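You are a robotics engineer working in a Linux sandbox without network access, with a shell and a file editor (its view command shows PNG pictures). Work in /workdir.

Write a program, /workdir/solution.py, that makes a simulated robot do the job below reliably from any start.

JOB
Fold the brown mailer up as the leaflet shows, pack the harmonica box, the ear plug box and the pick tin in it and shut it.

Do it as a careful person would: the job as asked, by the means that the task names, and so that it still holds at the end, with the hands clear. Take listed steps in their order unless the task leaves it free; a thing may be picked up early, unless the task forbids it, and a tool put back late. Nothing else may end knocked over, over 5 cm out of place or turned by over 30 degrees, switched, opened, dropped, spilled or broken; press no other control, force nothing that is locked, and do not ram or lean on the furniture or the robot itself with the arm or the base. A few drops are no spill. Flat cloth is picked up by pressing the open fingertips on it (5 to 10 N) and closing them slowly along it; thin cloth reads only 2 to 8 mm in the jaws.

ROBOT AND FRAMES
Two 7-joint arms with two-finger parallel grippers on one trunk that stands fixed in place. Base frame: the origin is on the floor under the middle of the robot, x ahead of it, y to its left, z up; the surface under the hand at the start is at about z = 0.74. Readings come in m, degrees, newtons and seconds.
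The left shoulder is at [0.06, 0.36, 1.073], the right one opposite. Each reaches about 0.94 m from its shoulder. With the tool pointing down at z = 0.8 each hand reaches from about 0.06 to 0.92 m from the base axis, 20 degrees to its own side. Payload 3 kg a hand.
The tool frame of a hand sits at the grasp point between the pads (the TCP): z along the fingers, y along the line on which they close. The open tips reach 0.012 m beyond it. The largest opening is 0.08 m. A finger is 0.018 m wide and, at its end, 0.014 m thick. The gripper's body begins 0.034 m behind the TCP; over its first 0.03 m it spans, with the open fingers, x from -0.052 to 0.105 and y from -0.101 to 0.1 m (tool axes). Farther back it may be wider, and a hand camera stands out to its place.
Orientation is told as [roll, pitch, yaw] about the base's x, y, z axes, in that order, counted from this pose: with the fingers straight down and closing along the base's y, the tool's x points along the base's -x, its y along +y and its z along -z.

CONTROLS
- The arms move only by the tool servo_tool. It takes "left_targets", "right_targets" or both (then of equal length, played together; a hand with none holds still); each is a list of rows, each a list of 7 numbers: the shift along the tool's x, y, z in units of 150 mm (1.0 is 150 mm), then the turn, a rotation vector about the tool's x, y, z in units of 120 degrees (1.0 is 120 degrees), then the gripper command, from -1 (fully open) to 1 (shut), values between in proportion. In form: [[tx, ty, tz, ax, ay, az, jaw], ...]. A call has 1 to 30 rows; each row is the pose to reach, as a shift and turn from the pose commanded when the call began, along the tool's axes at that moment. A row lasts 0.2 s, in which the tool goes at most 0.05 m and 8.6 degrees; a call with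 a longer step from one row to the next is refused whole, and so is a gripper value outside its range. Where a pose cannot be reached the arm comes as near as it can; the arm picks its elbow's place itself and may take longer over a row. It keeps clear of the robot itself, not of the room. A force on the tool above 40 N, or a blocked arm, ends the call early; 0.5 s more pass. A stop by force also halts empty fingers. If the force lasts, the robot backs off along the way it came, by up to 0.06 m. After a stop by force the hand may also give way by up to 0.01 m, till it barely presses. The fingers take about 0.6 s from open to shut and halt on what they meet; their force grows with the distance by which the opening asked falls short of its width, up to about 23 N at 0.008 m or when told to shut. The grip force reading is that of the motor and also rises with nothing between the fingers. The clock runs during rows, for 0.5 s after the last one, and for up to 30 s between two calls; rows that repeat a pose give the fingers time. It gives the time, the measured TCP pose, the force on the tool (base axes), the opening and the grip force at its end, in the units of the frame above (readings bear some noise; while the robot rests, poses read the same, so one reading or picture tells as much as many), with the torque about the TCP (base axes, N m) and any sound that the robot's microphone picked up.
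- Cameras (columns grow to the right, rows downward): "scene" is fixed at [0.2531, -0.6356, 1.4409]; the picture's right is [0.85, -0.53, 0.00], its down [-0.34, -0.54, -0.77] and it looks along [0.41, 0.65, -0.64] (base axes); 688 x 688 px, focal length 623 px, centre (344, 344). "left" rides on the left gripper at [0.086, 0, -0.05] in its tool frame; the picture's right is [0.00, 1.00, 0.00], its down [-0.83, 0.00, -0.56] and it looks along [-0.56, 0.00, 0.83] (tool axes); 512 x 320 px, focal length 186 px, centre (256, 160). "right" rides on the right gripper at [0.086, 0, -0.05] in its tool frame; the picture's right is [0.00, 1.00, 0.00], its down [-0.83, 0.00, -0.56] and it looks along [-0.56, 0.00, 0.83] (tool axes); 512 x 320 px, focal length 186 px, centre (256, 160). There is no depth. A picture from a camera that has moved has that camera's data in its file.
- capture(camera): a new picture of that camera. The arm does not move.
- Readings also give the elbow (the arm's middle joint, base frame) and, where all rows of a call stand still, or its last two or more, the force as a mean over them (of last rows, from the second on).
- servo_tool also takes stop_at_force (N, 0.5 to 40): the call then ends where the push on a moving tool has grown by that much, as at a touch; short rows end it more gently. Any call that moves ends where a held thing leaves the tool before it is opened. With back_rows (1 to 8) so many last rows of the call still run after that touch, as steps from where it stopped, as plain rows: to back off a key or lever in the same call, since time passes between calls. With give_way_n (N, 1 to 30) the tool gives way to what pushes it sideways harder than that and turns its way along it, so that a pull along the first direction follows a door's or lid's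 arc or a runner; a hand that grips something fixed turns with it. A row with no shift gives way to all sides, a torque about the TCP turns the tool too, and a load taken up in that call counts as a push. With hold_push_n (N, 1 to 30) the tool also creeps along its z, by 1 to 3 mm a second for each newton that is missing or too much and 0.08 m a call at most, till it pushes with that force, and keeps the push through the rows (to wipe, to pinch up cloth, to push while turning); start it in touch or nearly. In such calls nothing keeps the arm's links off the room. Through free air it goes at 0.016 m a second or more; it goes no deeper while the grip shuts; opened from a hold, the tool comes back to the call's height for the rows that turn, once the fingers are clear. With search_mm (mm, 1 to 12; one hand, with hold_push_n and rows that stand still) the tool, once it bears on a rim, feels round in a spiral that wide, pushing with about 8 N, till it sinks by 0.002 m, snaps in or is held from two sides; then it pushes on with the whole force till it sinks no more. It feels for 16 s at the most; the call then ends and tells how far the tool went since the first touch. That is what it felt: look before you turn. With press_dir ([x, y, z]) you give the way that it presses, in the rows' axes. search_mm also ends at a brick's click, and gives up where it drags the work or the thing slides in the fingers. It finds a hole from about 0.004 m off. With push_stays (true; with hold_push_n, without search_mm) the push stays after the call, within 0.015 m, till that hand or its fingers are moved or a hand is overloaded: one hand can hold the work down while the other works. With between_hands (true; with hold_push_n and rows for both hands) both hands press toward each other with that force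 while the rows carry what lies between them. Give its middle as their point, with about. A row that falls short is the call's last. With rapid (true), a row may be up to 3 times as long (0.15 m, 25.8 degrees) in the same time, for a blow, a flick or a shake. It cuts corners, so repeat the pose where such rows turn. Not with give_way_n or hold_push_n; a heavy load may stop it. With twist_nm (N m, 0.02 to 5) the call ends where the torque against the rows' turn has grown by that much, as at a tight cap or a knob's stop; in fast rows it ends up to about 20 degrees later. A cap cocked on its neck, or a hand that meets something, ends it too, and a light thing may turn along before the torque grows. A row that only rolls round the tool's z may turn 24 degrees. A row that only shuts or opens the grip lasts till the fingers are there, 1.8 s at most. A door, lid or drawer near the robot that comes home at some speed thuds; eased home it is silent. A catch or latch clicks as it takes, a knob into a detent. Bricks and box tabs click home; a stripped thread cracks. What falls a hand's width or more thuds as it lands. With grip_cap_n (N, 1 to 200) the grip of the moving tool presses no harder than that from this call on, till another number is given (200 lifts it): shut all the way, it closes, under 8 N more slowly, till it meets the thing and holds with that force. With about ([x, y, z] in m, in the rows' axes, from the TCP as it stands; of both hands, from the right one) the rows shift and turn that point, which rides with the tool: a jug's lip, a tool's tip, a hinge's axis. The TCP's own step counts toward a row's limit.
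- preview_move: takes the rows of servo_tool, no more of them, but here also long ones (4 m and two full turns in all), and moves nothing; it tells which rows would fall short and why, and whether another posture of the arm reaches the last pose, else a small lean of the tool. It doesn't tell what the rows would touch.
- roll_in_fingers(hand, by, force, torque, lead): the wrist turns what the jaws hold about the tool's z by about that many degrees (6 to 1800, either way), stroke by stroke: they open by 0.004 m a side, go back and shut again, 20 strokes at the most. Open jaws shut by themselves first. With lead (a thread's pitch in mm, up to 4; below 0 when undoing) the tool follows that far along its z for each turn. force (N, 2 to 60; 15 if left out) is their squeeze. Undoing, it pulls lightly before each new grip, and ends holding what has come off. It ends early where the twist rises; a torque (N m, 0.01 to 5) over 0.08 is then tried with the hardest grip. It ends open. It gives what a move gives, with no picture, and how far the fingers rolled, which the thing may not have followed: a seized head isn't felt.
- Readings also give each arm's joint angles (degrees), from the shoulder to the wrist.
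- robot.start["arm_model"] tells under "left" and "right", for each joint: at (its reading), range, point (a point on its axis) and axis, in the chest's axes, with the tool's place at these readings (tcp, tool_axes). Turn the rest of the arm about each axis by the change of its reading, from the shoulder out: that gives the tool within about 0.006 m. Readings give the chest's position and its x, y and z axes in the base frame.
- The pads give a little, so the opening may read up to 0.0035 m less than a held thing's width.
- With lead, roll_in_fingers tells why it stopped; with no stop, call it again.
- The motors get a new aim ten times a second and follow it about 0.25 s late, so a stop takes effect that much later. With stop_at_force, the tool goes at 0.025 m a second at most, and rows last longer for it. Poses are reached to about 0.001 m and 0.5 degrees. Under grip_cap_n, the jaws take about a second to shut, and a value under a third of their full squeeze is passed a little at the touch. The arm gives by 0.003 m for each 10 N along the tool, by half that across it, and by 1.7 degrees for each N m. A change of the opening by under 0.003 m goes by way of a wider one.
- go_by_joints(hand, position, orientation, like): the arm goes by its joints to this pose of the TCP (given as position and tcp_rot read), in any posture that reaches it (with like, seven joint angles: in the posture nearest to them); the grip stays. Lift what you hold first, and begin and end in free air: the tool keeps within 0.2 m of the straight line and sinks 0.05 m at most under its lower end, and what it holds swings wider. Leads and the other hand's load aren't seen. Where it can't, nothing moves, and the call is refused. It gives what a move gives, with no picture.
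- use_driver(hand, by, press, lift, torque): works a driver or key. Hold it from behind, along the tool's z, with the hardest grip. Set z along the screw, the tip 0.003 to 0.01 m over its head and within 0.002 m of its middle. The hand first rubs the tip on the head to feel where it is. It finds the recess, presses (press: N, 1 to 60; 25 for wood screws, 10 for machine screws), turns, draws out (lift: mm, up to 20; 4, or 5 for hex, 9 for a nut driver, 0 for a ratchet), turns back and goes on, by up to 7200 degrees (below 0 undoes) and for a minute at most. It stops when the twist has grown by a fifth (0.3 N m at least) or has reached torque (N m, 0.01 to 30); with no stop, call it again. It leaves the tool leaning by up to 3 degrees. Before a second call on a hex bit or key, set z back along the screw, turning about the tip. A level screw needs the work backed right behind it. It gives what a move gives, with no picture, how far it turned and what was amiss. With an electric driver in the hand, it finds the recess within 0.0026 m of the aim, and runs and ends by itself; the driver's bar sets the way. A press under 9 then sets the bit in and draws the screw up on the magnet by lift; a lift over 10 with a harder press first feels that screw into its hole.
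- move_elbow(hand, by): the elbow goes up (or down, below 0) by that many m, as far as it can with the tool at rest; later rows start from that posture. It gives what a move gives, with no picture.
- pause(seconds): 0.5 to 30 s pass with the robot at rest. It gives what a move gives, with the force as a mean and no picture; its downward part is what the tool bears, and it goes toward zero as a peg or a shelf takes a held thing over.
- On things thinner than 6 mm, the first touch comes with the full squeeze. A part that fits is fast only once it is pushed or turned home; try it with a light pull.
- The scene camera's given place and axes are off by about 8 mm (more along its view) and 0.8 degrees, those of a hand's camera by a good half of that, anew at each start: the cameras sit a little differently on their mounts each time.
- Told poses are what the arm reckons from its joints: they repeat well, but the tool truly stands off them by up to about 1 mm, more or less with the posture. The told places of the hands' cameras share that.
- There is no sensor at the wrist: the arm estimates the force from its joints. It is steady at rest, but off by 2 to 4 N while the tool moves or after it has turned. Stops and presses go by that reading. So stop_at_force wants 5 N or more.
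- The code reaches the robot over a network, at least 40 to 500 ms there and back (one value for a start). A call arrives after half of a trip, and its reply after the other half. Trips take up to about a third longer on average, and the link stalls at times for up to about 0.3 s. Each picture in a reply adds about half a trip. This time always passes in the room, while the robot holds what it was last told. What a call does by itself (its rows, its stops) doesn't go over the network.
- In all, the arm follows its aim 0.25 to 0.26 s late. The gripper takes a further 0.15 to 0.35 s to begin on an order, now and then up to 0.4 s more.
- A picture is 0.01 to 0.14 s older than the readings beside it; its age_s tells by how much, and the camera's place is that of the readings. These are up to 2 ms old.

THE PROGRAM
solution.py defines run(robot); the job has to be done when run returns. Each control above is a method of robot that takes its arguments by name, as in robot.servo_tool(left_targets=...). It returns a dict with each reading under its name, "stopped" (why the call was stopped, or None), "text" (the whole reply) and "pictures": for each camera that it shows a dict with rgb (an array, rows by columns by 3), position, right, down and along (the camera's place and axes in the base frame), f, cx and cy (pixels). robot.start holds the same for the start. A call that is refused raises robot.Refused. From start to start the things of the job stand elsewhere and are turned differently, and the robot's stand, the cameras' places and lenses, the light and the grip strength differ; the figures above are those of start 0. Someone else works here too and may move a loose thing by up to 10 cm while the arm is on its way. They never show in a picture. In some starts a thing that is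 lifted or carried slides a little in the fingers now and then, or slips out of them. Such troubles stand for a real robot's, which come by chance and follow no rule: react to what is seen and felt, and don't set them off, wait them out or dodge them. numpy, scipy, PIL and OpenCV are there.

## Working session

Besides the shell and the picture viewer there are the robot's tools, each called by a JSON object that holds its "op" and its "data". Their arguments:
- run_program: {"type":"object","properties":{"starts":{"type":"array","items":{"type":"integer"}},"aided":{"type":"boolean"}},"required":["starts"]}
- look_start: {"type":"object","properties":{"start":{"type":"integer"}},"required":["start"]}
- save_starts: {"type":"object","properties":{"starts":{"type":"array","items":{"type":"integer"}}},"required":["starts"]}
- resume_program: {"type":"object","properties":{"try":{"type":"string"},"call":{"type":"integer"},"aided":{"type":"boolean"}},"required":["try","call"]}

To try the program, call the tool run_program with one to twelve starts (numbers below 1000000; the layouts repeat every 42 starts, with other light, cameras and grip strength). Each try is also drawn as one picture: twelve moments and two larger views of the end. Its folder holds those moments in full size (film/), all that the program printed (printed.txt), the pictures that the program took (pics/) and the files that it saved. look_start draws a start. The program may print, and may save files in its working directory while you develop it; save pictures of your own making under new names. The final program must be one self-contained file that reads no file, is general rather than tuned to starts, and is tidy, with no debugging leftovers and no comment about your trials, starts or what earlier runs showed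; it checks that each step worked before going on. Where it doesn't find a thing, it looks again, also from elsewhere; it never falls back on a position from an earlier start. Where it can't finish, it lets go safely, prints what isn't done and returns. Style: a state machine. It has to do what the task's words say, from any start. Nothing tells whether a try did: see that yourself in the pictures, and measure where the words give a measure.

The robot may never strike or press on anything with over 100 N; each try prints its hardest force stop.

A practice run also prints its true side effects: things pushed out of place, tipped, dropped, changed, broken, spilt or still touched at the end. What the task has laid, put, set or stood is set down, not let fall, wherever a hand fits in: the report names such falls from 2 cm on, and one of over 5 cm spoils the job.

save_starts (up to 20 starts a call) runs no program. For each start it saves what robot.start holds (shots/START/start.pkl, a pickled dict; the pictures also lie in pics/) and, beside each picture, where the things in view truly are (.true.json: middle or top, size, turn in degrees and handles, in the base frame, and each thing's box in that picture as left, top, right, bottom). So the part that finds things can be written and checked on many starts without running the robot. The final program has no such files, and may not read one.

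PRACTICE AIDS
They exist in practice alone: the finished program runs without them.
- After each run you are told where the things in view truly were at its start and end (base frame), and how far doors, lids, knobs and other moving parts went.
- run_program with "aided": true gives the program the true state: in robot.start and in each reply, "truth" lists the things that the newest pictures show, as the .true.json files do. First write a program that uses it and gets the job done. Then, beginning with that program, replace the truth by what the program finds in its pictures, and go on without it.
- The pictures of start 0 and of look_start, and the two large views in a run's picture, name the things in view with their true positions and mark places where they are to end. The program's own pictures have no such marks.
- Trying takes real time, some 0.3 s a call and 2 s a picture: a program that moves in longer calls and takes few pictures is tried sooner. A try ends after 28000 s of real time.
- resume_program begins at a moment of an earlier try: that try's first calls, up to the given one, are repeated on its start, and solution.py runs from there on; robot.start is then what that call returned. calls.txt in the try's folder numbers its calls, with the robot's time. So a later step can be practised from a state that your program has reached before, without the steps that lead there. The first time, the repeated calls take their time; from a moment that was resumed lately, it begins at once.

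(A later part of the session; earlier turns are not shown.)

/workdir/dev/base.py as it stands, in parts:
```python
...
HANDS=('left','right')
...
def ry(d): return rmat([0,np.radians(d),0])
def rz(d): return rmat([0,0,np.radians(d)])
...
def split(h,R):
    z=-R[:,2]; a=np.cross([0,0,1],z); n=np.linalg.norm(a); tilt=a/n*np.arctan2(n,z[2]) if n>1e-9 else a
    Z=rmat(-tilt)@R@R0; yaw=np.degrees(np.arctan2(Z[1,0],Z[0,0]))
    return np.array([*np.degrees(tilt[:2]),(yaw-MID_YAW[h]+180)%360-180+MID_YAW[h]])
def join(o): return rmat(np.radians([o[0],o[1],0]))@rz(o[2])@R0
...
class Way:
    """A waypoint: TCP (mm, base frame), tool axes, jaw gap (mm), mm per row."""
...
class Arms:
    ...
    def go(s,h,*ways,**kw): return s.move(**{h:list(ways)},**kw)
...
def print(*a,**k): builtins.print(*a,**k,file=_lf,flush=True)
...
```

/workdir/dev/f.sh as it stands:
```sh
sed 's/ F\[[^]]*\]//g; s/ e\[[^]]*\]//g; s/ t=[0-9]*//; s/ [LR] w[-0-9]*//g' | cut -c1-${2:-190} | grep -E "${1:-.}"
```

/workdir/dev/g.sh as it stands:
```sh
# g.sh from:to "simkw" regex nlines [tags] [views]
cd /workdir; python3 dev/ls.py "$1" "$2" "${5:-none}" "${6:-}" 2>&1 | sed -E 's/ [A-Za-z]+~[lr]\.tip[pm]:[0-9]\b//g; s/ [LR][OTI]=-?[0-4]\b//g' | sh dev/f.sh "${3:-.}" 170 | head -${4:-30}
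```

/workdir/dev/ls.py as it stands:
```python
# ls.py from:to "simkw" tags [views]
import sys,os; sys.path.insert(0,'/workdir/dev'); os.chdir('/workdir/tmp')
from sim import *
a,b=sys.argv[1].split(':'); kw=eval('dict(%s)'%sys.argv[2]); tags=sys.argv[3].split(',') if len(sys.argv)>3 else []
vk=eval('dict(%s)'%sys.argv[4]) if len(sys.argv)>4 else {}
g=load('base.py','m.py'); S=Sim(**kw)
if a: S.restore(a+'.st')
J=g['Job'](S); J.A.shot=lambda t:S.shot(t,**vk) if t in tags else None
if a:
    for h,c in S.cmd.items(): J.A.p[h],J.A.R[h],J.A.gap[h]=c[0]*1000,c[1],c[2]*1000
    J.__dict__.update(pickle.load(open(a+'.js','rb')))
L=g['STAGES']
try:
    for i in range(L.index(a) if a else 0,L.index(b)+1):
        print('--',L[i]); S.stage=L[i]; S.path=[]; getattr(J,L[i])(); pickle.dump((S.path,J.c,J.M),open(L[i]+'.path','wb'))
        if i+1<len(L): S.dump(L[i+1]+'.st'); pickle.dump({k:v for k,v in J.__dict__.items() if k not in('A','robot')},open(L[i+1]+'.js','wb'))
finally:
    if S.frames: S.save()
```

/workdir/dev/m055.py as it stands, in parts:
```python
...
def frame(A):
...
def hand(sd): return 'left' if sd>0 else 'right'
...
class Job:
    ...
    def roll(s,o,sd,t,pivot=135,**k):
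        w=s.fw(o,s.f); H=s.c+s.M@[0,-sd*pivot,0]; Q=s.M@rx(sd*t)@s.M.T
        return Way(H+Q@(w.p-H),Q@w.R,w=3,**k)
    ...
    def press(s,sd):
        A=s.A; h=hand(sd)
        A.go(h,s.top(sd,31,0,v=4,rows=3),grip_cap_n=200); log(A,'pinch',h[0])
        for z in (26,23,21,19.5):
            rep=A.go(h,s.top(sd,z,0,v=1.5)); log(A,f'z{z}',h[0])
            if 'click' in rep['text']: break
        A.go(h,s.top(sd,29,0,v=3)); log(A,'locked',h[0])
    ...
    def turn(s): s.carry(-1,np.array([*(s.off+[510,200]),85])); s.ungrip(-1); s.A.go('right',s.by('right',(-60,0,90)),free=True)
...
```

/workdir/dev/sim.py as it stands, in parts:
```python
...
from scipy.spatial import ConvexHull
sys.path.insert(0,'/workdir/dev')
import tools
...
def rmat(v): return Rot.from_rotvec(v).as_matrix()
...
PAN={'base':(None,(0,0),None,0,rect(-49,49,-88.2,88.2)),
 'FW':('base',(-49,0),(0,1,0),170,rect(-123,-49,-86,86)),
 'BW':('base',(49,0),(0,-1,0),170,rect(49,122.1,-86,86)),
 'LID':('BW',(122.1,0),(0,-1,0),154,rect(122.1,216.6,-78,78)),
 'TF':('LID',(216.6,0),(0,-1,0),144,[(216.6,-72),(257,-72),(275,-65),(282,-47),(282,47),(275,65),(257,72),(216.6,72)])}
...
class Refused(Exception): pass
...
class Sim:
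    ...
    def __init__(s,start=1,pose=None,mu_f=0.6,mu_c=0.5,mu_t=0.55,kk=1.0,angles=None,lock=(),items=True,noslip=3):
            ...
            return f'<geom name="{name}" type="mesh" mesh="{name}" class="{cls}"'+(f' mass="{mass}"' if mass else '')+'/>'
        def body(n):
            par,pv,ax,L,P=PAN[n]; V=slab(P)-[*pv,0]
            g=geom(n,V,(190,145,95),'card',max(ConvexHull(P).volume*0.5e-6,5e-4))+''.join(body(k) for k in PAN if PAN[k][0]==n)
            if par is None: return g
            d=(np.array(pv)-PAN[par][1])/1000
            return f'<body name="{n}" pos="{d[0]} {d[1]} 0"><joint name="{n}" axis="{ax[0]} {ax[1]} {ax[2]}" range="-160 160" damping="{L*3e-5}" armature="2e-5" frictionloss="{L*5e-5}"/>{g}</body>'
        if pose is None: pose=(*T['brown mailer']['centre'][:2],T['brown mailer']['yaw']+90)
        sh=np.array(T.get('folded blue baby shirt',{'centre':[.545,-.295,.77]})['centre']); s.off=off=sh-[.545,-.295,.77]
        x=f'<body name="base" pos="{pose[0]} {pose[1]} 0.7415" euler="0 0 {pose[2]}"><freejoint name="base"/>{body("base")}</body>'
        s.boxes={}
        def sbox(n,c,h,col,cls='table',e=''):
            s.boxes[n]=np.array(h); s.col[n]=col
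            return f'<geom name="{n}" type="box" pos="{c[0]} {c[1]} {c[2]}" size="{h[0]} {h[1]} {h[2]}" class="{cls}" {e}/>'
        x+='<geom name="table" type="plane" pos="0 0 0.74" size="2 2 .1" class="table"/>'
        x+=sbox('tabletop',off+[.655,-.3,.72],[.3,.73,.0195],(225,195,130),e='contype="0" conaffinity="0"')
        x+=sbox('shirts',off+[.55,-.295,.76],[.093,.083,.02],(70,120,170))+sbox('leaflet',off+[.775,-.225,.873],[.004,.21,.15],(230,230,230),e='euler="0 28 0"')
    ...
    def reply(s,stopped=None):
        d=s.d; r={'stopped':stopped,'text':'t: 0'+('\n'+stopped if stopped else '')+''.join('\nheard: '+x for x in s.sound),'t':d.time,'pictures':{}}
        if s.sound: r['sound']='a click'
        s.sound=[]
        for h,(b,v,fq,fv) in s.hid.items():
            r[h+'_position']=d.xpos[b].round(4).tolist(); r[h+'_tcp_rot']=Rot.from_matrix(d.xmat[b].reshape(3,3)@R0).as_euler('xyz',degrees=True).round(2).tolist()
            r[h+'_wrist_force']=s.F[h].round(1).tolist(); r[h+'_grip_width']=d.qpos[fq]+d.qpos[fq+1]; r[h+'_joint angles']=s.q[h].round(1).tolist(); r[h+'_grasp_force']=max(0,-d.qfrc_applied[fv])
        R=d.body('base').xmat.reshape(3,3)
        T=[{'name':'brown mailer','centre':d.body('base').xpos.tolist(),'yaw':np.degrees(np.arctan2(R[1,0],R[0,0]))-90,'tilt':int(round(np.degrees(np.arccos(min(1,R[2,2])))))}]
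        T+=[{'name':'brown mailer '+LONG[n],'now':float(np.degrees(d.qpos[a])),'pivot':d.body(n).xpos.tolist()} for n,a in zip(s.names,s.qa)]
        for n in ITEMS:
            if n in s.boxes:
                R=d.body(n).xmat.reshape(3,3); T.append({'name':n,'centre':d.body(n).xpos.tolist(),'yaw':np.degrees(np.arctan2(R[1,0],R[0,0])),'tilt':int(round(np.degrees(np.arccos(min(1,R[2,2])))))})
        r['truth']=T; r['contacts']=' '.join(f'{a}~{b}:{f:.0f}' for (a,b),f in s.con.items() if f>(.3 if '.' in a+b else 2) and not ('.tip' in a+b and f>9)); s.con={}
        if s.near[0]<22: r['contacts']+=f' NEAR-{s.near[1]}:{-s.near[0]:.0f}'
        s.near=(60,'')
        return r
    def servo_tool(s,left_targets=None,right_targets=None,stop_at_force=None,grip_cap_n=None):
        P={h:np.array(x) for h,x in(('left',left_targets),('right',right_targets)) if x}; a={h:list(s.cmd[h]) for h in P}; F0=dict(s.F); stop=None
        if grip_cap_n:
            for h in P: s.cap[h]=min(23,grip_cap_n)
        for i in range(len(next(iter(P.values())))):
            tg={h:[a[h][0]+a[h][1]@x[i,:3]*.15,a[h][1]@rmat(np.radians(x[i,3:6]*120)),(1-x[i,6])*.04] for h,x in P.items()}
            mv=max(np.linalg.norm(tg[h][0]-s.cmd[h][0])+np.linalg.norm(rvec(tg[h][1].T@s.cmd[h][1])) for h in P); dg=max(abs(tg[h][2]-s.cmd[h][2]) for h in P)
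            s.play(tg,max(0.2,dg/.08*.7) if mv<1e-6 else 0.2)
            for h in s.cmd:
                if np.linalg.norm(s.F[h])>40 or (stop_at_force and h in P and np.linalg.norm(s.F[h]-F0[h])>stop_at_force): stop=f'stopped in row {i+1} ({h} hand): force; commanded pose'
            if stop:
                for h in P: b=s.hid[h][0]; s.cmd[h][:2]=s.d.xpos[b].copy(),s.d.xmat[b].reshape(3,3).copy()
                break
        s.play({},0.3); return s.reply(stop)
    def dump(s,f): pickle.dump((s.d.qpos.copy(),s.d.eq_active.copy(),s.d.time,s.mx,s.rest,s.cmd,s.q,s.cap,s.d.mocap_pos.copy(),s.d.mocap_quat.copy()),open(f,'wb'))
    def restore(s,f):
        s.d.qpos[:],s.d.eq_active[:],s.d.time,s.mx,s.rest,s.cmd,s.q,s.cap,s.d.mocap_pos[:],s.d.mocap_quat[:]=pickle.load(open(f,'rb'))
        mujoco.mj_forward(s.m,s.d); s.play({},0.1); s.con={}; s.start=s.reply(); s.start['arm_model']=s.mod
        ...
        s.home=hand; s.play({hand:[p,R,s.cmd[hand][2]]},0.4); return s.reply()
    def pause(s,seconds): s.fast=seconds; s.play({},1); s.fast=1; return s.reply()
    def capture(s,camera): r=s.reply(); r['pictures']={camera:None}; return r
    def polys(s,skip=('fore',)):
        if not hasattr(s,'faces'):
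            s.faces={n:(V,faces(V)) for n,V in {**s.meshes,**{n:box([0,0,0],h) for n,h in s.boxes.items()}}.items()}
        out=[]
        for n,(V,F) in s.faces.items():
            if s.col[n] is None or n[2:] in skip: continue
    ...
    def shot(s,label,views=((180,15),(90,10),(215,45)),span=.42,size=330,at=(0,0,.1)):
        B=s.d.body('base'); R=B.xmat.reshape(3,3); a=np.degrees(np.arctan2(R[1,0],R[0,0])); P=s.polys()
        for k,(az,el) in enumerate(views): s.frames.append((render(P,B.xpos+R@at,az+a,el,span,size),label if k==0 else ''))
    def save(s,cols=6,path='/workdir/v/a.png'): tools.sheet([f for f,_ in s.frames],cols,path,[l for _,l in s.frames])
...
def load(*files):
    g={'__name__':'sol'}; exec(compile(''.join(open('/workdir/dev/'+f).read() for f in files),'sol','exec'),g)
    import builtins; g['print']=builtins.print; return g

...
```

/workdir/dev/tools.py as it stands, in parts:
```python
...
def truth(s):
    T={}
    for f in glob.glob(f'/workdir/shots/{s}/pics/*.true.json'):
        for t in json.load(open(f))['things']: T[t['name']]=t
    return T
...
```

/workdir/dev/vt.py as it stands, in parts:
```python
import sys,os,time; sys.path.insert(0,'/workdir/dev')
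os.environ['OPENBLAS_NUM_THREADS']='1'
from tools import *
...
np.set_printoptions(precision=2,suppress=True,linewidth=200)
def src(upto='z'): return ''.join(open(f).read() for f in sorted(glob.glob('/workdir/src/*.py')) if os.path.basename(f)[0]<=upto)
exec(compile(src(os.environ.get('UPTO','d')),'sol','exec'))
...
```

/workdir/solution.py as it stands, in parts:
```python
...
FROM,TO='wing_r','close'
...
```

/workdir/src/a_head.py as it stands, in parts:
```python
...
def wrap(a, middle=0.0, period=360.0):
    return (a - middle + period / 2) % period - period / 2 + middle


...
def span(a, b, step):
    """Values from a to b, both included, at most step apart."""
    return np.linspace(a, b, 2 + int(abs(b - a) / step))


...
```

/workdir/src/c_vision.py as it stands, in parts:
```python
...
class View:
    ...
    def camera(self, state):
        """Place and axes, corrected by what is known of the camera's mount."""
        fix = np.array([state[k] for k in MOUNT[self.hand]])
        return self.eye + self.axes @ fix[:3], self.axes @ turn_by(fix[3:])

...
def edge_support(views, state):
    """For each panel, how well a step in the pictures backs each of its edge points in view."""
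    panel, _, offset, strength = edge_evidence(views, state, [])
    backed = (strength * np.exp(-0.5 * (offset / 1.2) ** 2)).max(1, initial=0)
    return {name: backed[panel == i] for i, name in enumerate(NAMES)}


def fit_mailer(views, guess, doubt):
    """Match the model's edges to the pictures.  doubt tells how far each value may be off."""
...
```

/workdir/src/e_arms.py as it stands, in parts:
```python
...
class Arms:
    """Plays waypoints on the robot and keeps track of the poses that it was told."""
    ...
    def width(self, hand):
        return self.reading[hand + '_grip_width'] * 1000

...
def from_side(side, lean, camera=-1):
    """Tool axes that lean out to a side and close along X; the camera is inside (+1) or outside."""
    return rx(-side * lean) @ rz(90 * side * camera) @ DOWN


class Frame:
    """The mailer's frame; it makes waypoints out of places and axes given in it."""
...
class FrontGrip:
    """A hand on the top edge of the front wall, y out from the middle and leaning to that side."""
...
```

```bash
cd /workdir && python3 - <<'E'
import sys; sys.path.insert(0,'dev')
from tools import *
import collections
print(collections.Counter(n for s in range(40) for n in truth(s) if 'mailer ' not in n))
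for s in (0,1,2,8,10,16,18,25,33,38): print(s,{n:t.get('centre') for n,t in truth(s).items() if 'mailer' not in n and 'box' not in n and 'tin' not in n})
E
```

```text
Counter({'brown mailer': 40, 'harmonica box': 40, 'ear plug box': 39, 'pick tin': 39, 'folded blue baby shirt': 34, 'folded grey baby shirt': 33})
0 {'folded blue baby shirt': [0.595, -0.295, 0.77], 'folded grey baby shirt': [0.603, -0.292, 0.75]}
1 {'folded blue baby shirt': [0.545, -0.295, 0.77], 'folded grey baby shirt': [0.553, -0.292, 0.75]}
2 {'folded blue baby shirt': [0.545, -0.295, 0.77], 'folded grey baby shirt': [0.553, -0.292, 0.75]}
8 {}
10 {'folded blue baby shirt': [0.545, -0.295, 0.77], 'folded grey baby shirt': [0.553, -0.292, 0.75]}
16 {}
18 {}
25 {}
33 {}
38 {}
```

```bash
cd /workdir && python3 - <<'E'
s=open('dev/sim.py').read()
s=s.replace("s.off=off=sh-[.545,-.295,.77]","s.off=off=sh-[.545,-.295,.77]+{8:(-.05,0,0),16:(-.05,.05,0),18:(-.05,.05,0),25:(.1,.05,0),33:(0,.1,0),38:(-.05,0,0)}.get(start,0)\n        if start==34: T.update({'ear plug box':dict(centre=[.36,-.05],yaw=70),'pick tin':dict(centre=[.58,.02],yaw=120)})")
open('dev/sim.py','w').write(s)
E
cat > dev/vsim.py <<'E'
"""Stand-in robot with pictures. usage: vsim.py START [FROM:TO] [key=value ...]"""
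import sys,os,glob,time; sys.path.insert(0,'/workdir/dev')
os.environ['OPENBLAS_NUM_THREADS']='1'
from sim import *
cv2.setNumThreads(1)
def source(): return ''.join(open(f).read() for f in sorted(glob.glob('/workdir/src/*.py')))+open('/workdir/dev/dbg.py').read()
CAM=np.array([[0,1,0],[-.8267,0,-.5626],[-.5626,0,.8267]]).T
class VSim(Sim):
    def __init__(s,g,start,**k):
        s.g=g; s.rng=np.random.default_rng(start); s.hook=lambda:None; super().__init__(start,**k)
        s.mount={h:(s.rng.normal(size=3)*[.003,.003,.004],rmat(np.radians(s.rng.normal(size=3)*.3))) for h in s.cmd}
    def servo_tool(s,**k):
        for h in s.cmd:
            x=np.array(k.get(h+'_targets',[[0]*7])); x=np.vstack([np.zeros(7),x]); R=Rot.from_rotvec(x[:,3:6]*120,degrees=True)
            if len(x)>31 or np.linalg.norm(np.diff(x[:,:3],axis=0),axis=1).max()*150>50 or np.degrees((R[:-1].inv()*R[1:]).magnitude()).max()>8.6 or abs(x[:,6]).max()>1: raise Refused('bad rows')
        s.hook(); return super().servo_tool(**k)
    def cardpolys(s):
        out=[]; g=s.g
        for n,pan in g['PANELS'].items():
            k='base' if n=='floor' else g['SHORT'][n]; B=s.d.body(k); W=lambda P,z:np.c_[np.array(P)-PAN[k][1],np.full(len(P),z)]/1000@B.xmat.reshape(3,3).T+B.xpos
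            a,b=W(pan.outline,1.5),W(pan.outline,-1.5); out+=[(a[::-1],(195,160,120)),(b,(175,130,90))]
            out+=[(np.array([a[i-1],a[i],b[i],b[i-1]]),(160,125,90)) for i in range(len(a))]
            if k=='base': out+=[(W(P,1.6),(80,60,40)) for P in g['SLOTS']]
        return out
    def capture(s,camera):
        r=s.reply(); B=s.d.body(camera); R=B.xmat.reshape(3,3); e=B.xpos+R@[.086,0,-.05]; C=R@CAM; dp,dR=s.mount[camera]; et,Ct=e+C@dp,C@dR
        k=2; im=np.full((320*k,512*k,3),(120,96,82),'u1'); zb=np.zeros(im.shape[:2],'f4'); f=186.3*k; c=np.array([256*k-.5,160*k-.5]); sun=np.array([-.3,-.4,.87])
        for n in PAN: s.col[n]=None
        own=[camera[0]+'.'+n for n in('cam','stalk')]; keep={n:s.col[n] for n in own}; s.col.update(dict.fromkeys(own))
        PP=s.polys(())+s.cardpolys(); s.col.update(keep); s.col.update(dict.fromkeys(PAN,(190,145,95)))
        for P,col in PP:
            n=np.cross(P-P[0],np.roll(P,-1,0)-P[0]).sum(0); n/=np.linalg.norm(n)+1e-15; Q=(P-et)@Ct; nc=n@Ct; d=nc@Q[0]
            if d>-1e-5 or Q[:,2].max()<.02: continue
            if Q[:,2].min()<.02:
                o=[]
                for a,b in zip(Q,np.roll(Q,-1,0)):
                    if a[2]>=.02: o.append(a)
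                    if (a[2]>=.02)!=(b[2]>=.02): o.append(a+(b-a)*(.02-a[2])/(b[2]-a[2]))
                Q=np.array(o)
            q=Q[:,:2]/Q[:,2:]*f+c; lo=np.maximum(np.floor(q.min(0)),0).astype(int); hi=np.minimum(np.ceil(q.max(0))+1,im.shape[1::-1]).astype(int)
            if (hi<=lo).any(): continue
            mk=np.zeros((hi-lo)[::-1],'u1'); cv2.fillPoly(mk,[np.round((q-lo)*16).astype('i4')],1,8,4)
            w=((nc[0]*(np.arange(lo[0],hi[0])-c[0])/f/d).astype('f4')+((nc[1]*(np.arange(lo[1],hi[1])-c[1])/f+nc[2])/d).astype('f4')[:,None]).clip(1/Q[:,2].max(),1/Q[:,2].min())
            Z=zb[lo[1]:hi[1],lo[0]:hi[0]]; ok=(mk>0)&(w>Z); Z[ok]=w[ok]; im[lo[1]:hi[1],lo[0]:hi[0]][ok]=np.array(col)*(.62+.38*(n@sun))
        im=cv2.GaussianBlur(cv2.resize(im.astype('f4'),(512,320),interpolation=cv2.INTER_AREA),(0,0),.6)+s.rng.normal(size=(320,512,3))*1.2
        r['pictures']={camera:dict(rgb=im.clip(0,255).astype('u1'),position=e.copy(),right=C[:,0],down=C[:,1],along=C[:,2],f=186.3,cx=256.,cy=160.)}; return r
class Stop(BaseException): pass
def main(start,span_=':',tags='',views='',kw='',patch='',tag='',cols=6):
    start=int(start); a,b=span_.split(':'); d=f'/workdir/tmp/s{start}{tag}'; os.makedirs(d,exist_ok=True); os.chdir(d)
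    open('sol.py','w').write(source()); g={'__name__':'sol','SIM':True}; exec(compile(source(),d+'/sol.py','exec'),g)
    S=VSim(g,start,**eval('dict(%s)'%kw)); vk=eval('dict(%s)'%views); exec(patch,{**globals(),'S':S,'g':g})
    if a: S.restore(f'{a}.st'); g['RESUME']=open(f'{a}.js','rb').read()
    def enter(i,blob,first):
        if first and not (a and i==int(a)): S.dump(f'{i}.st'); open(f'{i}.js','wb').write(blob)
        if b and i>int(b): raise Stop
    g['ENTER']=enter; g['SHOT']=lambda t:S.shot(t,**vk) if t in tags.split(',') else None
    try: g['run'](S)
    except Stop: pass
    finally:
        if S.frames: S.save(int(cols))
if __name__=='__main__':
    main(*[x for x in sys.argv[1:] if '=' not in x],**dict(x.split('=',1) for x in sys.argv[1:] if '=' in x))
E
cat > dev/dbg.py <<'E'


# ======== development wrapper: logs only, the program itself never sees the truth
import pickle as _pk, builtins as _b, time as _time, sys as _sys, base64 as _b64
SHORT={'front':'FW','back':'BW','lid':'LID','flap':'TF'}; _LONG={'front':'front wall','back':'back wall','lid':'lid','flap':'tuck flap'}
for _h in HANDS:
    for _k,_s,_l in (('front ear','FE','front ear'),('back ear','BE','back ear'),('wing','W','lid wing'),('outer','O','outer wall'),('top','T','wall top'),('inner','I','inner wall')):
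        SHORT[_h+' '+_k]=_h[0].upper()+_s; _LONG[_h+' '+_k]=_h+' '+_l
RESUME=None; ENTER=lambda i,blob,first:None; SHOT=lambda t:None; UNTIL=99
_lf=_sys.stdout if globals().get('SIM') else open('log.txt','w')
def log(*a): _b.print(*a,file=_lf,flush=True)
def print(*a): log(*a); globals().get('SIM') or _b.print(*a)
class _D: n=0; T={}; seen={}; k=0; i=0; pose=''; cpu=0; ST={}; rec=None if globals().get('SIM') else open('rec.pkl','wb')
def _f(v,d=0): return ' '.join(f'{x:.{d}f}' for x in v)
def _true():
    m=_D.T.get('brown mailer')
    if not m: return None
    s={k:_D.T['brown mailer '+l]['now'] for k,l in _LONG.items() if 'brown mailer '+l in _D.T}
    return dict(s,x=m['centre'][0]*1000,y=m['centre'][1]*1000,yaw=wrap(m['yaw']+90,60),tilt=m['tilt'])
_call=Arms.call
def _dcall(self,control,**k):
    r=_call(self,control,**k); _D.n+=1; _D.T.update({t['name']:t for t in r.get('truth') or []})
    if _D.rec: _pk.dump((control,k,{a:b for a,b in r.items() if a!='pictures'}),_D.rec); _D.rec.flush()
    if control=='capture': return r
    _D.k+=1; R=self.reading; o=f"  {_D.i}.{_D.k} #{_D.n} t={R['t']:.0f}"
    for h in HANDS:
        F=R[h+'_wrist_force']; o+=f" {h[0].upper() if h+'_targets' in k else h[0]}{self.width(h):.0f}"+(f"[{_f(F)}]" if np.linalg.norm(F)>7 else '')
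    t=_true()
    if t:
        ch={n:t[n] for n in SHORT if n in t and abs(t[n]-_D.seen.get(n,0))>2.5}; _D.seen.update(ch); o+=' '+' '.join(f'{SHORT[n]}={v:.0f}' for n,v in ch.items())
        p=_f([t[k] for k in POSE]); o+=' | '+p if p!=_D.pose else ''; _D.pose=p
    ex=[l[:150] for l in r['text'].split('\n') if l.startswith(('stopped','heard')) or 'out of reach' in l]
    con=[c for c in r.get('contacts','').replace(' box','').replace(' plug','').replace(' tin','').split() if not re.fullmatch(r'([A-Z]+|base)~([A-Z]+|base):\d+',c)]
    log(o,*['NOTE '+e.replace('out of reach, approached as far as the arm can','OOR').split('; the comm')[0].split('(the read')[0] for e in ex],*con); SHOT(f'{_D.i}.{_D.k}')
    return r
Arms.call=_dcall
_loc=Eyes.locate
def _dloc(self,*a,**k):
    t0=_time.process_time(); p0=self.frame.pose; f=_loc(self,*a,**k); t=_true()
    log(f"  loc #{_D.n} q={f.quality:.2f}/{sum(map(len,f.support.values()))} moved {_f(self.frame.pose-p0)}",*([f"err {_f([f.state[k]-t[k] for k in POSE[:3]],1)}"] if t else [])); return f
Eyes.locate=_dloc
_meas=Eyes.measure
def _dmeas(self,panel,*a,**k):
    v=_meas(self,panel,*a,**k); t=_true() or {}; s=edge_support(self.views,self.state)[panel]
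    log(f"  meas {SHORT[panel]}={v:.0f} ({s.sum():.0f}/{len(s)}) true {t.get(panel,np.nan):.0f}"); return v
Eyes.measure=_dmeas
_ft=find_thing
def find_thing(view,state,name,*a):
    p=_ft(view,state,name,*a); t=_D.T.get(name)
    if name in _D.name: log('  thing',name,'None' if p is None else _f(p),*(['true',_f(np.array(t['centre'])*1000),_f([t['yaw'],t.get('tilt',0)])] if t else []))
    return p
def _dump(job):
    e=job.eyes; g=job.grip
    return _pk.dumps(dict(i=_D.i,n=_D.n,aim={h:tuple(w) for h,w in job.arms.aim.items()},eyes={k:v for k,v in e.__dict__.items() if k not in('arms','views')},grip=g and (g.hold,g.frame.pose,g.angle),presser=job.presser))
_so=states_of
def states_of(job):
    S=_so(job); first=0; seen=set()
    if RESUME:
        d=_pk.loads(RESUME); first=d['i']; job.arms.aim={h:Way(*w) for h,w in d['aim'].items()}; job.eyes.__dict__.update(d['eyes']); job.presser=d['presser']
        g=d['grip']; job.grip=g and FrontGrip(g[0],Frame(*g[1]),g[2])
    def wrapped(i,name,step):
        def f():
            if i<first and not seen: return True
            if i not in seen: _D.k=0
            _D.i,_D.name=i,name; ENTER(i,_dump(job),i not in seen); _D.ST.setdefault(i,_dump(job)); seen.add(i)
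            if _D.rec: _pk.dump(_D.ST,open('state.pkl','wb'))
            if i>UNTIL: return 'done'
            log('--',i,name,f'#{_D.n}'); r=step()
            if i==0: t=_true(); log('  survey',_f(job.eyes.frame.pose,1),t and 'true '+_f([t[k] for k in POSE[:3]],1),'corner',job.eyes.table_corner,{k[0]:_f(v) for k,v in job.eyes.things.items()})
            if isinstance(r,str) or not r: log('  AGAIN',name,r)
            return r
        return f
    return {name:(wrapped(i,name,step),n) for i,(name,(step,n)) in enumerate(S.items())}
_run=run
def run(robot):
    if _D.rec: _pk.dump(('start',{},{a:b for a,b in robot.start.items() if a!='pictures'}),_D.rec)
    _run(robot); t=_true()
    if t: log('END',' '.join(f'{SHORT[n]}={t[n]:.0f}' for n in SHORT if n in t))
E
time python3 dev/vsim.py 10 > tmp/10.log 2>&1; grep -vE "^  [0-9]" tmp/10.log | cut -c1-170 | head -150
```

```text
-- 0 survey #0
  survey 550.7 141.2 -2.1 true 550.7 141.1 -2.1 corner [356. 428.] {'e': '430 -113 112', 'p': '624 -45 157', 'h': '626 -136 27'}
-- 1 pry up the front wall #10
  loc #16 q=0.61/280 moved -1 0 0 err -0.0 0.5 -0.0
  loc #22 q=0.65/246 moved -0 -0 0 err -0.3 0.4 -0.1
  meas FW=11 (27/36) true 11
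-- 2 fold the front wall #22
  loc #28 q=0.65/429 moved -0 -0 0 err -0.2 0.5 -0.0
  meas FW=67 (90/128) true 67
-- 3 turn the blank to the robot #28
-- 4 slide the blank into place #28
  loc #30 q=0.65/429 moved -0 -0 -0 err -0.2 0.5 -0.0
  meas FW=67 (91/128) true 67
  loc #37 q=0.59/810 moved -0 0 0 err 0.2 -0.3 0.1
-- 5 crease the back wall #37
  loc #47 q=0.55/778 moved -1 1 0 err -0.2 -0.3 0.4
  meas BW=24 (6/13) true 25
-- 6 raise the back wall #47
  loc #54 q=0.45/505 moved -2 -0 -1 err -1.5 0.5 0.5
  loc #59 q=0.54/718 moved -4 -0 1 err -0.1 0.2 0.0
  meas BW=64 (23/60) true 64
-- 7 set the back wall #59
  loc #66 q=0.57/368 moved -8 0 3 err 0.0 -0.0 0.1
  meas BW=94 (15/27) true 78
-- 8 fold the right front ear #66
  loc #69 q=0.52/533 moved 0 0 -0 err 0.2 0.0 0.1
  meas FW=59 (69/111) true 60
  loc #75 q=0.50/610 moved -0 0 0 err -0.1 0.2 0.1
  loc #81 q=0.44/539 moved 0 -1 -0 err -0.1 0.2 0.1
  meas RFE=87 (37/52) true 86
-- 9 fold the right back ear #81
  loc #88 q=0.44/678 moved -0 1 0 err -0.2 -0.4 0.0
  meas RBE=68 (17/85) true 77
  AGAIN fold the right back ear False
-- 9 fold the right back ear #88
  loc #96 q=0.44/666 moved 0 -0 0 err -0.2 -0.3 0.0
  meas RBE=67 (18/86) true 79
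  AGAIN fold the right back ear False
-- 9 fold the right back ear #96
  loc #104 q=0.42/679 moved -0 -0 -0 err -0.2 -0.2 0.0
  meas RBE=69 (18/86) true 79
-- 10 fold the left front ear #104
  loc #107 q=0.46/683 moved -0 -0 -0 err -0.2 -0.2 0.0
  meas FW=87 (60/84) true 87
  loc #113 q=0.53/573 moved -0 0 -0 err -0.2 0.0 -0.0
  loc #119 q=0.42/515 moved -0 1 -0 err -0.2 0.1 -0.1
  meas LFE=86 (42/54) true 85
-- 11 fold the left back ear #119
  loc #126 q=0.42/677 moved 0 -1 -0 err -0.1 0.3 -0.1
  meas LBE=72 (17/62) true 80
-- 12 straighten the back wall #126
  loc #132 q=0.55/645 moved -0 1 0 err -0.2 0.6 -0.0
  meas BW=77 (24/52) true 77
  AGAIN straighten the back wall False
-- 12 straighten the back wall #132
  loc #138 q=0.55/646 moved 0 1 -0 err -0.3 0.5 -0.1
  meas BW=76 (23/52) true 76
  AGAIN straighten the back wall False
-- 12 straighten the back wall #138
  loc #144 q=0.55/649 moved 0 1 -0 err -0.2 0.5 -0.1
  meas BW=75 (22/52) true 76
  AGAIN straighten the back wall False
Stopped at "straighten the back wall": it did not work in 3 tries.
Not done: straighten the back wall, roll in the left wall, roll in the right wall, fold the right wing, fold the left wing, open the lid, turn the box, pack the ear plug 
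END FW=66 BW=73 LID=-1 TF=1 LFE=85 LBE=80 LW=-1 LO=0 LT=0 LI=-0 RFE=77 RBE=79 RW=-1 RO=-0 RT=0 RI=0
real	0m56.726s
user	0m56.306s
sys	0m0.117s
```

```bash
cd /workdir && grep -E "^  [0-7]\." tmp/10.log | cut -c1-190 | head -60; sh dev/g.sh :back3 "start=10" "hold|b142|rel|over|b135" 12
```

```text
  0.1 #1 t=2 l80 R40  | 551 141 -2 0
  0.2 #2 t=4 l80 r40 
  0.3 #3 t=5 L80 R80 
  0.4 #6 t=7 L80 R80 
  0.5 #9 t=12 L80 r80 
  1.1 #11 t=13 l80 R-2 
  1.2 #12 t=15 L50 r-2 
  1.3 #13 t=17 L50[2 0 20] r-2  | 550 141 -2 0 base~l.tipm:8
  1.4 #14 t=18 l50[2 0 20] R-2  base~l.tipm:7
  1.5 #17 t=19 l50[2 0 20] R-2  base~l.tipm:7 NEAR-wrist/pilot:-16
  1.6 #18 t=22 l50[1 0 20] R-3[-8 -0 0]  base~l.tipm:8 FW~r.tipm:9 NEAR-wrist/l7:-19
  1.7 #19 t=26 l50[2 0 20] R-3[-10 -0 1] FW=34 base~l.tipm:7 l.wrist~r.pilot:4 NEAR-wrist/pilot:-2
  1.8 #20 t=28 l50[1 0 20] R-2 FW=11 base~l.tipm:7 l.wrist~r.pilot:21 NEAR-wrist/pilot:-3
  2.1 #23 t=32 l50[2 0 20] R-2[-7 -1 5] FW=44 | 551 141 -2 0 base~l.tipm:8
  2.2 #24 t=36 l50[1 0 20] R-2 FW=118 | 550 141 -2 0 base~l.tipm:8 FW~r.tipm:7 FW~r.rootm:4 NEAR-body/body:-22
  2.3 #25 t=37 l50[1 0 20] r-2  base~l.tipm:7 FW~r.tipm:2
  2.4 #26 t=41 l50[0 0 20] R-2 FW=67 base~l.tipm:7 FW~r.tipm:2
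  4.1 #31 t=42 l50[0 0 20] R50  base~l.tipm:7
  4.2 #32 t=44 l50[0 0 20] R3  base~l.tipm:7
  4.3 #33 t=46 L50 r3  base~l.tipm:7 NEAR-body/body:-21
  4.4 #34 t=48 L50 r3 
  4.5 #35 t=53 l50 R3  | 490 259 -0 1
  5.1 #38 t=56 L-2 r3 
  5.2 #39 t=58 L-2[1 0 14] r3  | 490 259 0 1
  5.3 #40 t=64 l-2[0 0 15] R2 FW=36 BW=65 | 519 258 -0 66
  5.4 #41 t=65 l-2[0 0 15] r3 
  5.5 #42 t=67 l-2[0 0 15] R3 FW=48 BW=38 | 500 259 0 39
  5.6 #43 t=68 L-2 r3 BW=36 | 502 259 -0 37
  5.7 #44 t=70 L-2 r3  | 502 259 -0 36
  5.8 #45 t=74 l-2 R3 FW=66 BW=25 | 490 260 0 1
  6.1 #48 t=80 L-2 r3  | 490 260 -0 1
  6.2 #49 t=85 L-2 r3 BW=47 LID=3 TF~l.rootp:3 LW~l.body:1
  6.3 #50 t=87 l-2 R50  | 489 259 -0 1
  6.4 #51 t=89 l-2 R56  | 489 259 -0 2
  6.5 #52 t=91 l-2 R56[1 -0 22] FW=61 | 489 259 -1 1 TF~l.rootp:2
  6.6 #55 t=97 L-2 r56[-0 0 22] BW=135 LID=8 | 485 259 0 0 TF~l.rootp:2 TF~l.tipp:2
  6.7 #56 t=98 l-2 r56[-0 0 22]  | 485 259 1 0 TF~l.tipp:1
  6.8 #57 t=102 L-2 r56[-0 -0 23] BW=64 LID=-0 | 483 259 1 0 TF~l.tipp:1 TF~l.rootp:1
  7.1 #60 t=108 L-2 r56[-0 -0 22]  | 484 259 1 0
  7.2 #61 t=111 L-2 r56[-0 -0 22] 
  7.3 #62 t=116 L-2[5 0 16] r56[1 0 22] FW=64 BW=147 LBE=-8 RBE=-7 | 477 259 3 0 LID~l.blk:1
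  7.4 #63 t=117 l-2[6 -0 16] r56[2 0 22] 
  7.5 #64 t=122 L-2 r56[-0 -0 22] FW=60 BW=78 LBE=-1 RBE=-1 | 475 259 4 0 LID~l.blk:1
11 hold ::  | 550 141 741 y-2 t0 
21 over :: FW=118 | 550 141 741 y-2 t0  FW~r.rootm:3
22 rel :: FW=67 | 550 141 741 y-2 t0 
44 hold ::  | 491 260 742 y0 t1  
60 hold :: FW=60 | 492 261 744 y-1 t1  TF~l.rootp:1
66 b142 :: BW=134 | 485 261 741 y1 t0  RFE~RO:2 TF~l.rootp:2
68 rel :: BW=64 LID=-0 | 484 262 742 y2 t0  TF~l.rootp:1
74 b135 :: BW=134 | 482 262 741 y3 t0  TF~l.blk:0 LID~l.blk:1
76 over :: FW=65 BW=148 LID=2 LBE=-7 RBE=-7 | 478 262 741 y4 t0  LBE~base:89 RBE~base:89 LBE~LO:15 RBE~RO:17
77 rel :: FW=61 BW=78 LID=0 LBE=-1 RBE=-1 | 476 262 742 y5 t0  LBE~base:88 RBE~base:89 LBE~LO:15 RBE~RO:17 LID~l.blk:1
```

```bash
cd /workdir && python3 - <<'E'
s=open('dev/vsim.py').read()
s=s.replace("    def cardpolys(s):","""    def pause(s,seconds):
        r=super().pause(seconds); i=s.names.index('BW')
        if seconds>6 and s.d.qpos[s.qa[i]]>np.radians(143):
            s.rest[i]=92; s.mx[i]=160
            for n in('LBE','RBE'): j=s.names.index(n); s.rest[j]=-40; s.mx[j]=70
        return r
    def cardpolys(s):""")
open('dev/vsim.py','w').write(s)
s=open('src/h_job.py').read()
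s=s.replace("y, lean=8,","y, lean=15,").replace("from_side(side, 8)","from_side(side, 15)").replace("y, 14, step=5","y, 18, step=5")
s=s.replace("self.press('left', 18, -48 * side, ry(20) @ rz(-179)","self.press('left', 24, -48 * side, ry(23) @ rz(-179)")
open('src/h_job.py','w').write(s)
s=open('src/f_eyes.py').read()
a=s.index("        backed = fit.support[panel]"); b=s.index("        return self.state[panel]")
s=s[:a]+"""        starts = [fit.state[panel], *span(least, expected, 20)]
        fit = best_of(fit_mailer(self.views, {**self.state, panel: start}, {panel: 7})
                      for start in starts)
        self.state[panel] = fit.state[panel]
"""+s[b:]
open('src/f_eyes.py','w').write(s)
E
cat > dev/many.sh <<'E'
# many.sh "starts" FROM:TO [more args]
cd /workdir; S="$1"; R="$2"; shift; shift
echo $S | tr ' ' '\n' | xargs -P2 -I{} sh -c 'n=$1; shift; python3 dev/vsim.py $n "$@" > tmp/$n.log 2>&1' _ {} "$R" "$@"
E
cat > dev/sumlog.py <<'E'
import sys,re
for n in sys.argv[1:]:
    out={}; notes=[]
    for l in open(f'/workdir/tmp/{n}.log'):
        m=re.match(r'  (\d+\.\d+) ',l)
        if m:
            for k,f in re.findall(r'(\S+):(-?\d+)',l):
                f=int(f)
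                if k.startswith('NEAR'):
                    if f<-14: continue
                elif re.search(r'[lr]\.(tip|root)',k) and not re.search('leaflet|shirts|wall',k): continue
                elif f<3 and not re.search('leaflet|shirts|ear|pick|harm',k): continue
                if f>out.get(k,(-99,))[0]: out[k]=(f,m[1])
            if 'NOTE stopped' in l: notes.append('STOP@'+m[1])
        elif re.search('AGAIN|Stopped|Error',l): notes.append(l.strip()[:90])
        elif l.startswith('END'): notes.append(' '.join(l.split()[1:5]))
        elif 'err' in l:
            e=[abs(float(x)) for x in l.split('err')[1].split()]
            if max(e)>2.5: notes.append(l.strip())
    print(n,*[f'{k}:{f}@{w}' for k,(f,w) in out.items()],'|',*notes)
E
time sh dev/many.sh "$(seq 0 39)" :4; python3 dev/sumlog.py $(seq 0 39) | cut -c1-330
```

```text
0 NEAR-wrist/pilot:-7@1.8 |
1 NEAR-wrist/pilot:-7@1.8 |
2 NEAR-wrist/pilot:-7@1.8 |
3 NEAR-wrist/pilot:-14@1.7 |
4 NEAR-wrist/pilot:-13@1.8 |
5 NEAR-wrist/l7:-14@2.2 |
6 |
7 NEAR-wrist/pilot:-5@1.8 |
8 |
9 |
10 NEAR-wrist/pilot:-6@1.8 |
11 NEAR-wrist/pilot:-7@1.8 |
12 NEAR-wrist/pilot:-5@1.8 |
13 |
14 left~J6LOW:6@1.3 harmonica~r.cam:1@1.6 NEAR-wrist/l7:-7@2.4 right~J6LOW:6@3.5 |
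15 |
16 NEAR-wrist/pilot:-10@1.7 |
17 |
18 NEAR-wrist/pilot:-10@1.7 |
19 NEAR-wrist/pilot:-9@1.7 |
20 left~J6LOW:14@1.3 leaflet~r.body:95@1.6 | STOP@1.4 STOP@1.5 STOP@1.6 Stopped at "pry up the front wall": a hand is blocked. FW=0 BW=0 LID=-0 TF=-0
21 NEAR-wrist/pilot:-7@1.7 |
22 NEAR-wrist/pilot:-8@1.7 |
23 |
24 NEAR-wrist/pilot:-8@1.7 |
25 NEAR-wrist/pilot:-10@1.8 |
26 NEAR-wrist/pilot:-5@1.8 |
27 NEAR-wrist/pilot:-6@1.8 |
28 |
29 NEAR-wrist/pilot:-9@1.8 |
30 |
31 left~J6LOW:15@1.3 |
32 NEAR-wrist/pilot:-10@1.7 |
33 NEAR-wrist/pilot:-7@1.8 |
34 NEAR-wrist/pilot:-10@1.7 |
35 NEAR-wrist/pilot:-7@1.8 |
36 NEAR-wrist/pilot:-14@1.8 |
37 NEAR-wrist/pilot:-7@1.8 |
38 NEAR-wrist/pilot:-7@1.8 |
39 NEAR-wrist/pilot:-9@1.8 |
real	5m54.993s
user	11m29.783s
sys	0m3.669s
```

```bash
cd /workdir && python3 dev/vsim.py 10 1:1 tags=1.7 "views=views=((180,5),(90,5),(180,89)),span=.6,size=500,at=(0,0,.15)" cols=3 >/dev/null; cp v/a.png v/b.png;  python3 dev/vsim.py 20 1:1 tags=1.4 "views=views=((40,5),(-50,5),(40,89)),span=.7,size=500,at=(0,0,.15)" cols=3 >/dev/null; python3 -c "
import cv2,numpy as np
cv2.imwrite('v/a.png',np.vstack([cv2.imread('v/b.png'),cv2.imread('v/a.png')]))"
```

```text
(no output)
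```

View /workdir/v/a.png

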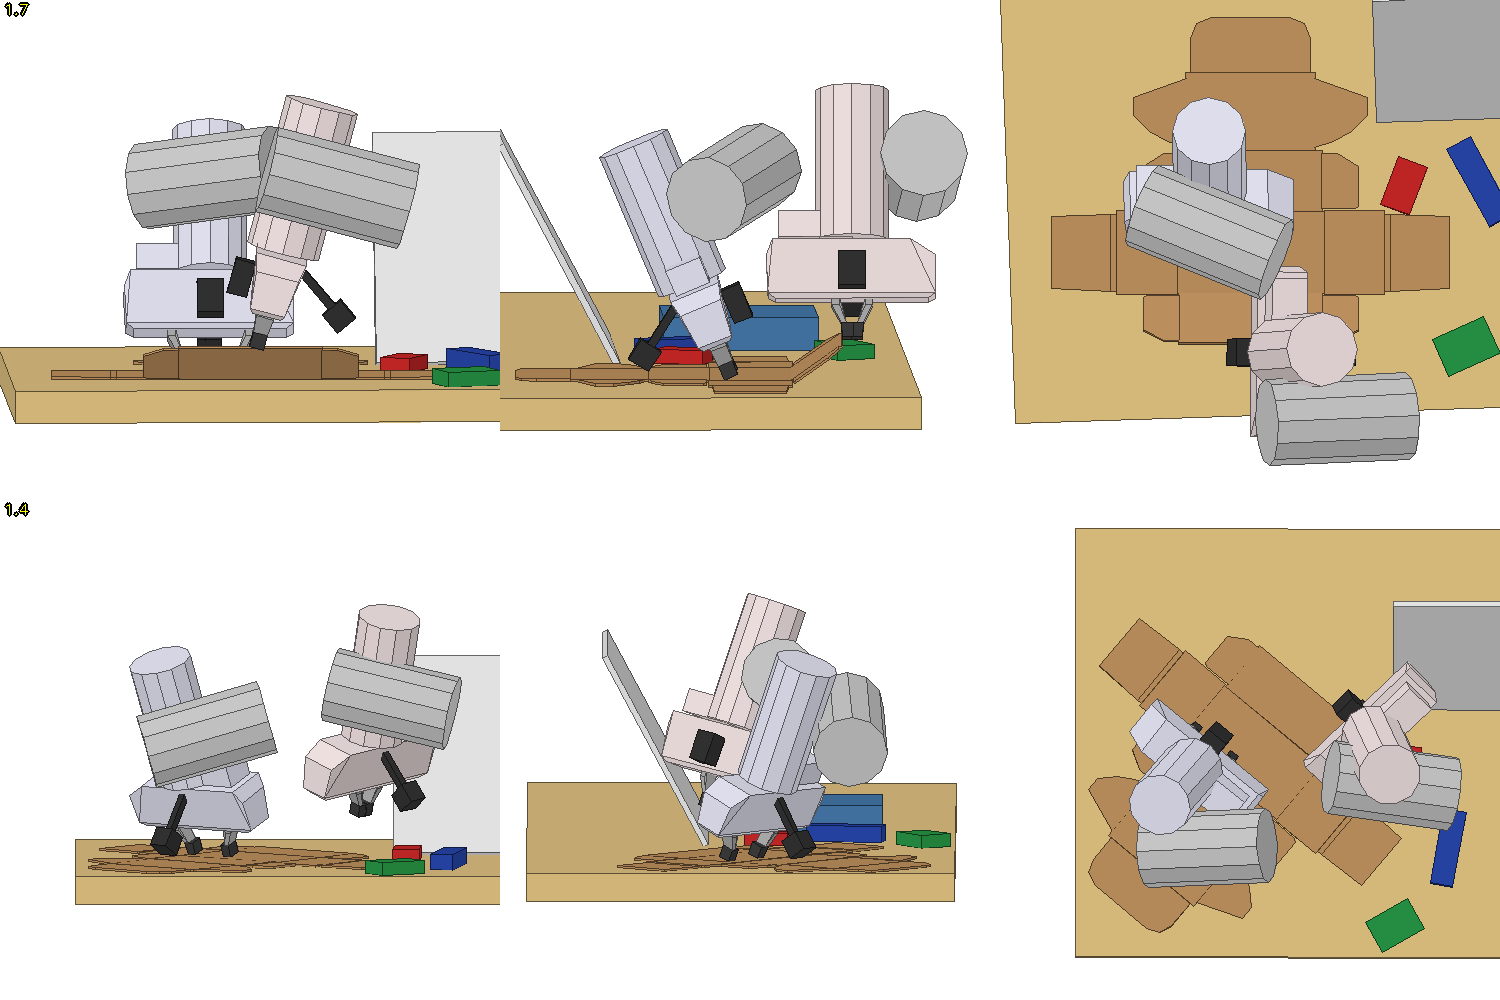

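```bash
cd /workdir && python3 - <<'E'
s=open('src/h_job.py').read()
s=s.replace("y, lean=15,","y, lean=14,").replace("130), from_side(side, 15), 0)","130), from_side(side, 14), 0)")
s=s.replace("self.press('left', 24, -48 * side, ry(23) @ rz(-179) @ DOWN, 50, 8)","self.press('left', 26, -48 * side, rz(-25 * side) @ ry(22) @ rz(-179) @ DOWN, 50, 8)")
s=s.replace('''    def pry_front(self):
''','''    def make_room(self):
        """Push the blank on by its front edge if the leaflet is in the way of the prying hand."""
        frame, leaflet = self.eyes.frame, leaflet_points(self.eyes.table_corner)
        way = self.at_front_edge(FRONT_EDGE + 9, 0, 80 * self.pry_side())
        push = next((push for push in range(0, 120, 10)
                     if hand_clearance(way, leaflet - push * frame.turn[:, 0]) > 12), 120)
        if not push:
            return True

        def tips(x, z, **pace):
            return frame.way((x - 57.7 - FRONT_EDGE, 5, z), rz(180) @ DOWN, 80, **pace)

        self.go('left', Way(self.arms.aim['left'].place + (-60, 150, 80)))
        self.go('right', tips(60, 130), tips(-8, 40), tips(-8, 8, step=15), free=True)
        self.go('right', tips(-6, 1.5, step=1.5), tips(push + 15, 1.5, step=6),
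                tips(push + 5, 10, step=6), tips(push + 5, 130), free=True)
        return 'survey'

    def pry_front(self):
''')
open('src/h_job.py','w').write(s)
s=open('src/i_pack.py').read()
s=s.replace("(job.survey, 4),\n","(job.survey, 5),\n              'make room at the front edge': (job.make_room, 4),\n")
open('src/i_pack.py','w').write(s)
s=open('src/g_plan.py').read()
a=s.index('    """The sloping face'); b=s.index("def thing_points")
s=s[:a]+'''    """The sloping face and the left end of the leaflet's stand at the back of the table."""
    face = [(345 + 0.53 * z, -y, z) for z in range(0, 270, 15) for y in range(430, 870, 15)]
    end = [(x, -430, z) for z in range(0, 270, 15) for x in range(345, 550, 15) if x > 345 + 0.53 * z]
    return np.array(face + end) + (*corner, TABLE)


'''+s[b:]
open('src/g_plan.py','w').write(s)
E
S="7 10 26 19 28 5 14 20 30 31"; sh dev/many.sh "$S" :5; python3 dev/sumlog.py $S | cut -c1-330
```

```text
7 |
10 NEAR-wrist/pilot:-13@2.8 |
26 NEAR-wrist/pilot:-14@2.8 |
19 |
28 |
5 leaflet~r.body:4@2.6 |
14 right~J6LOW:6@4.5 |
20 left~J6LOW:8@2.3 | AGAIN make room at the front edge survey
30 |
31 |
```

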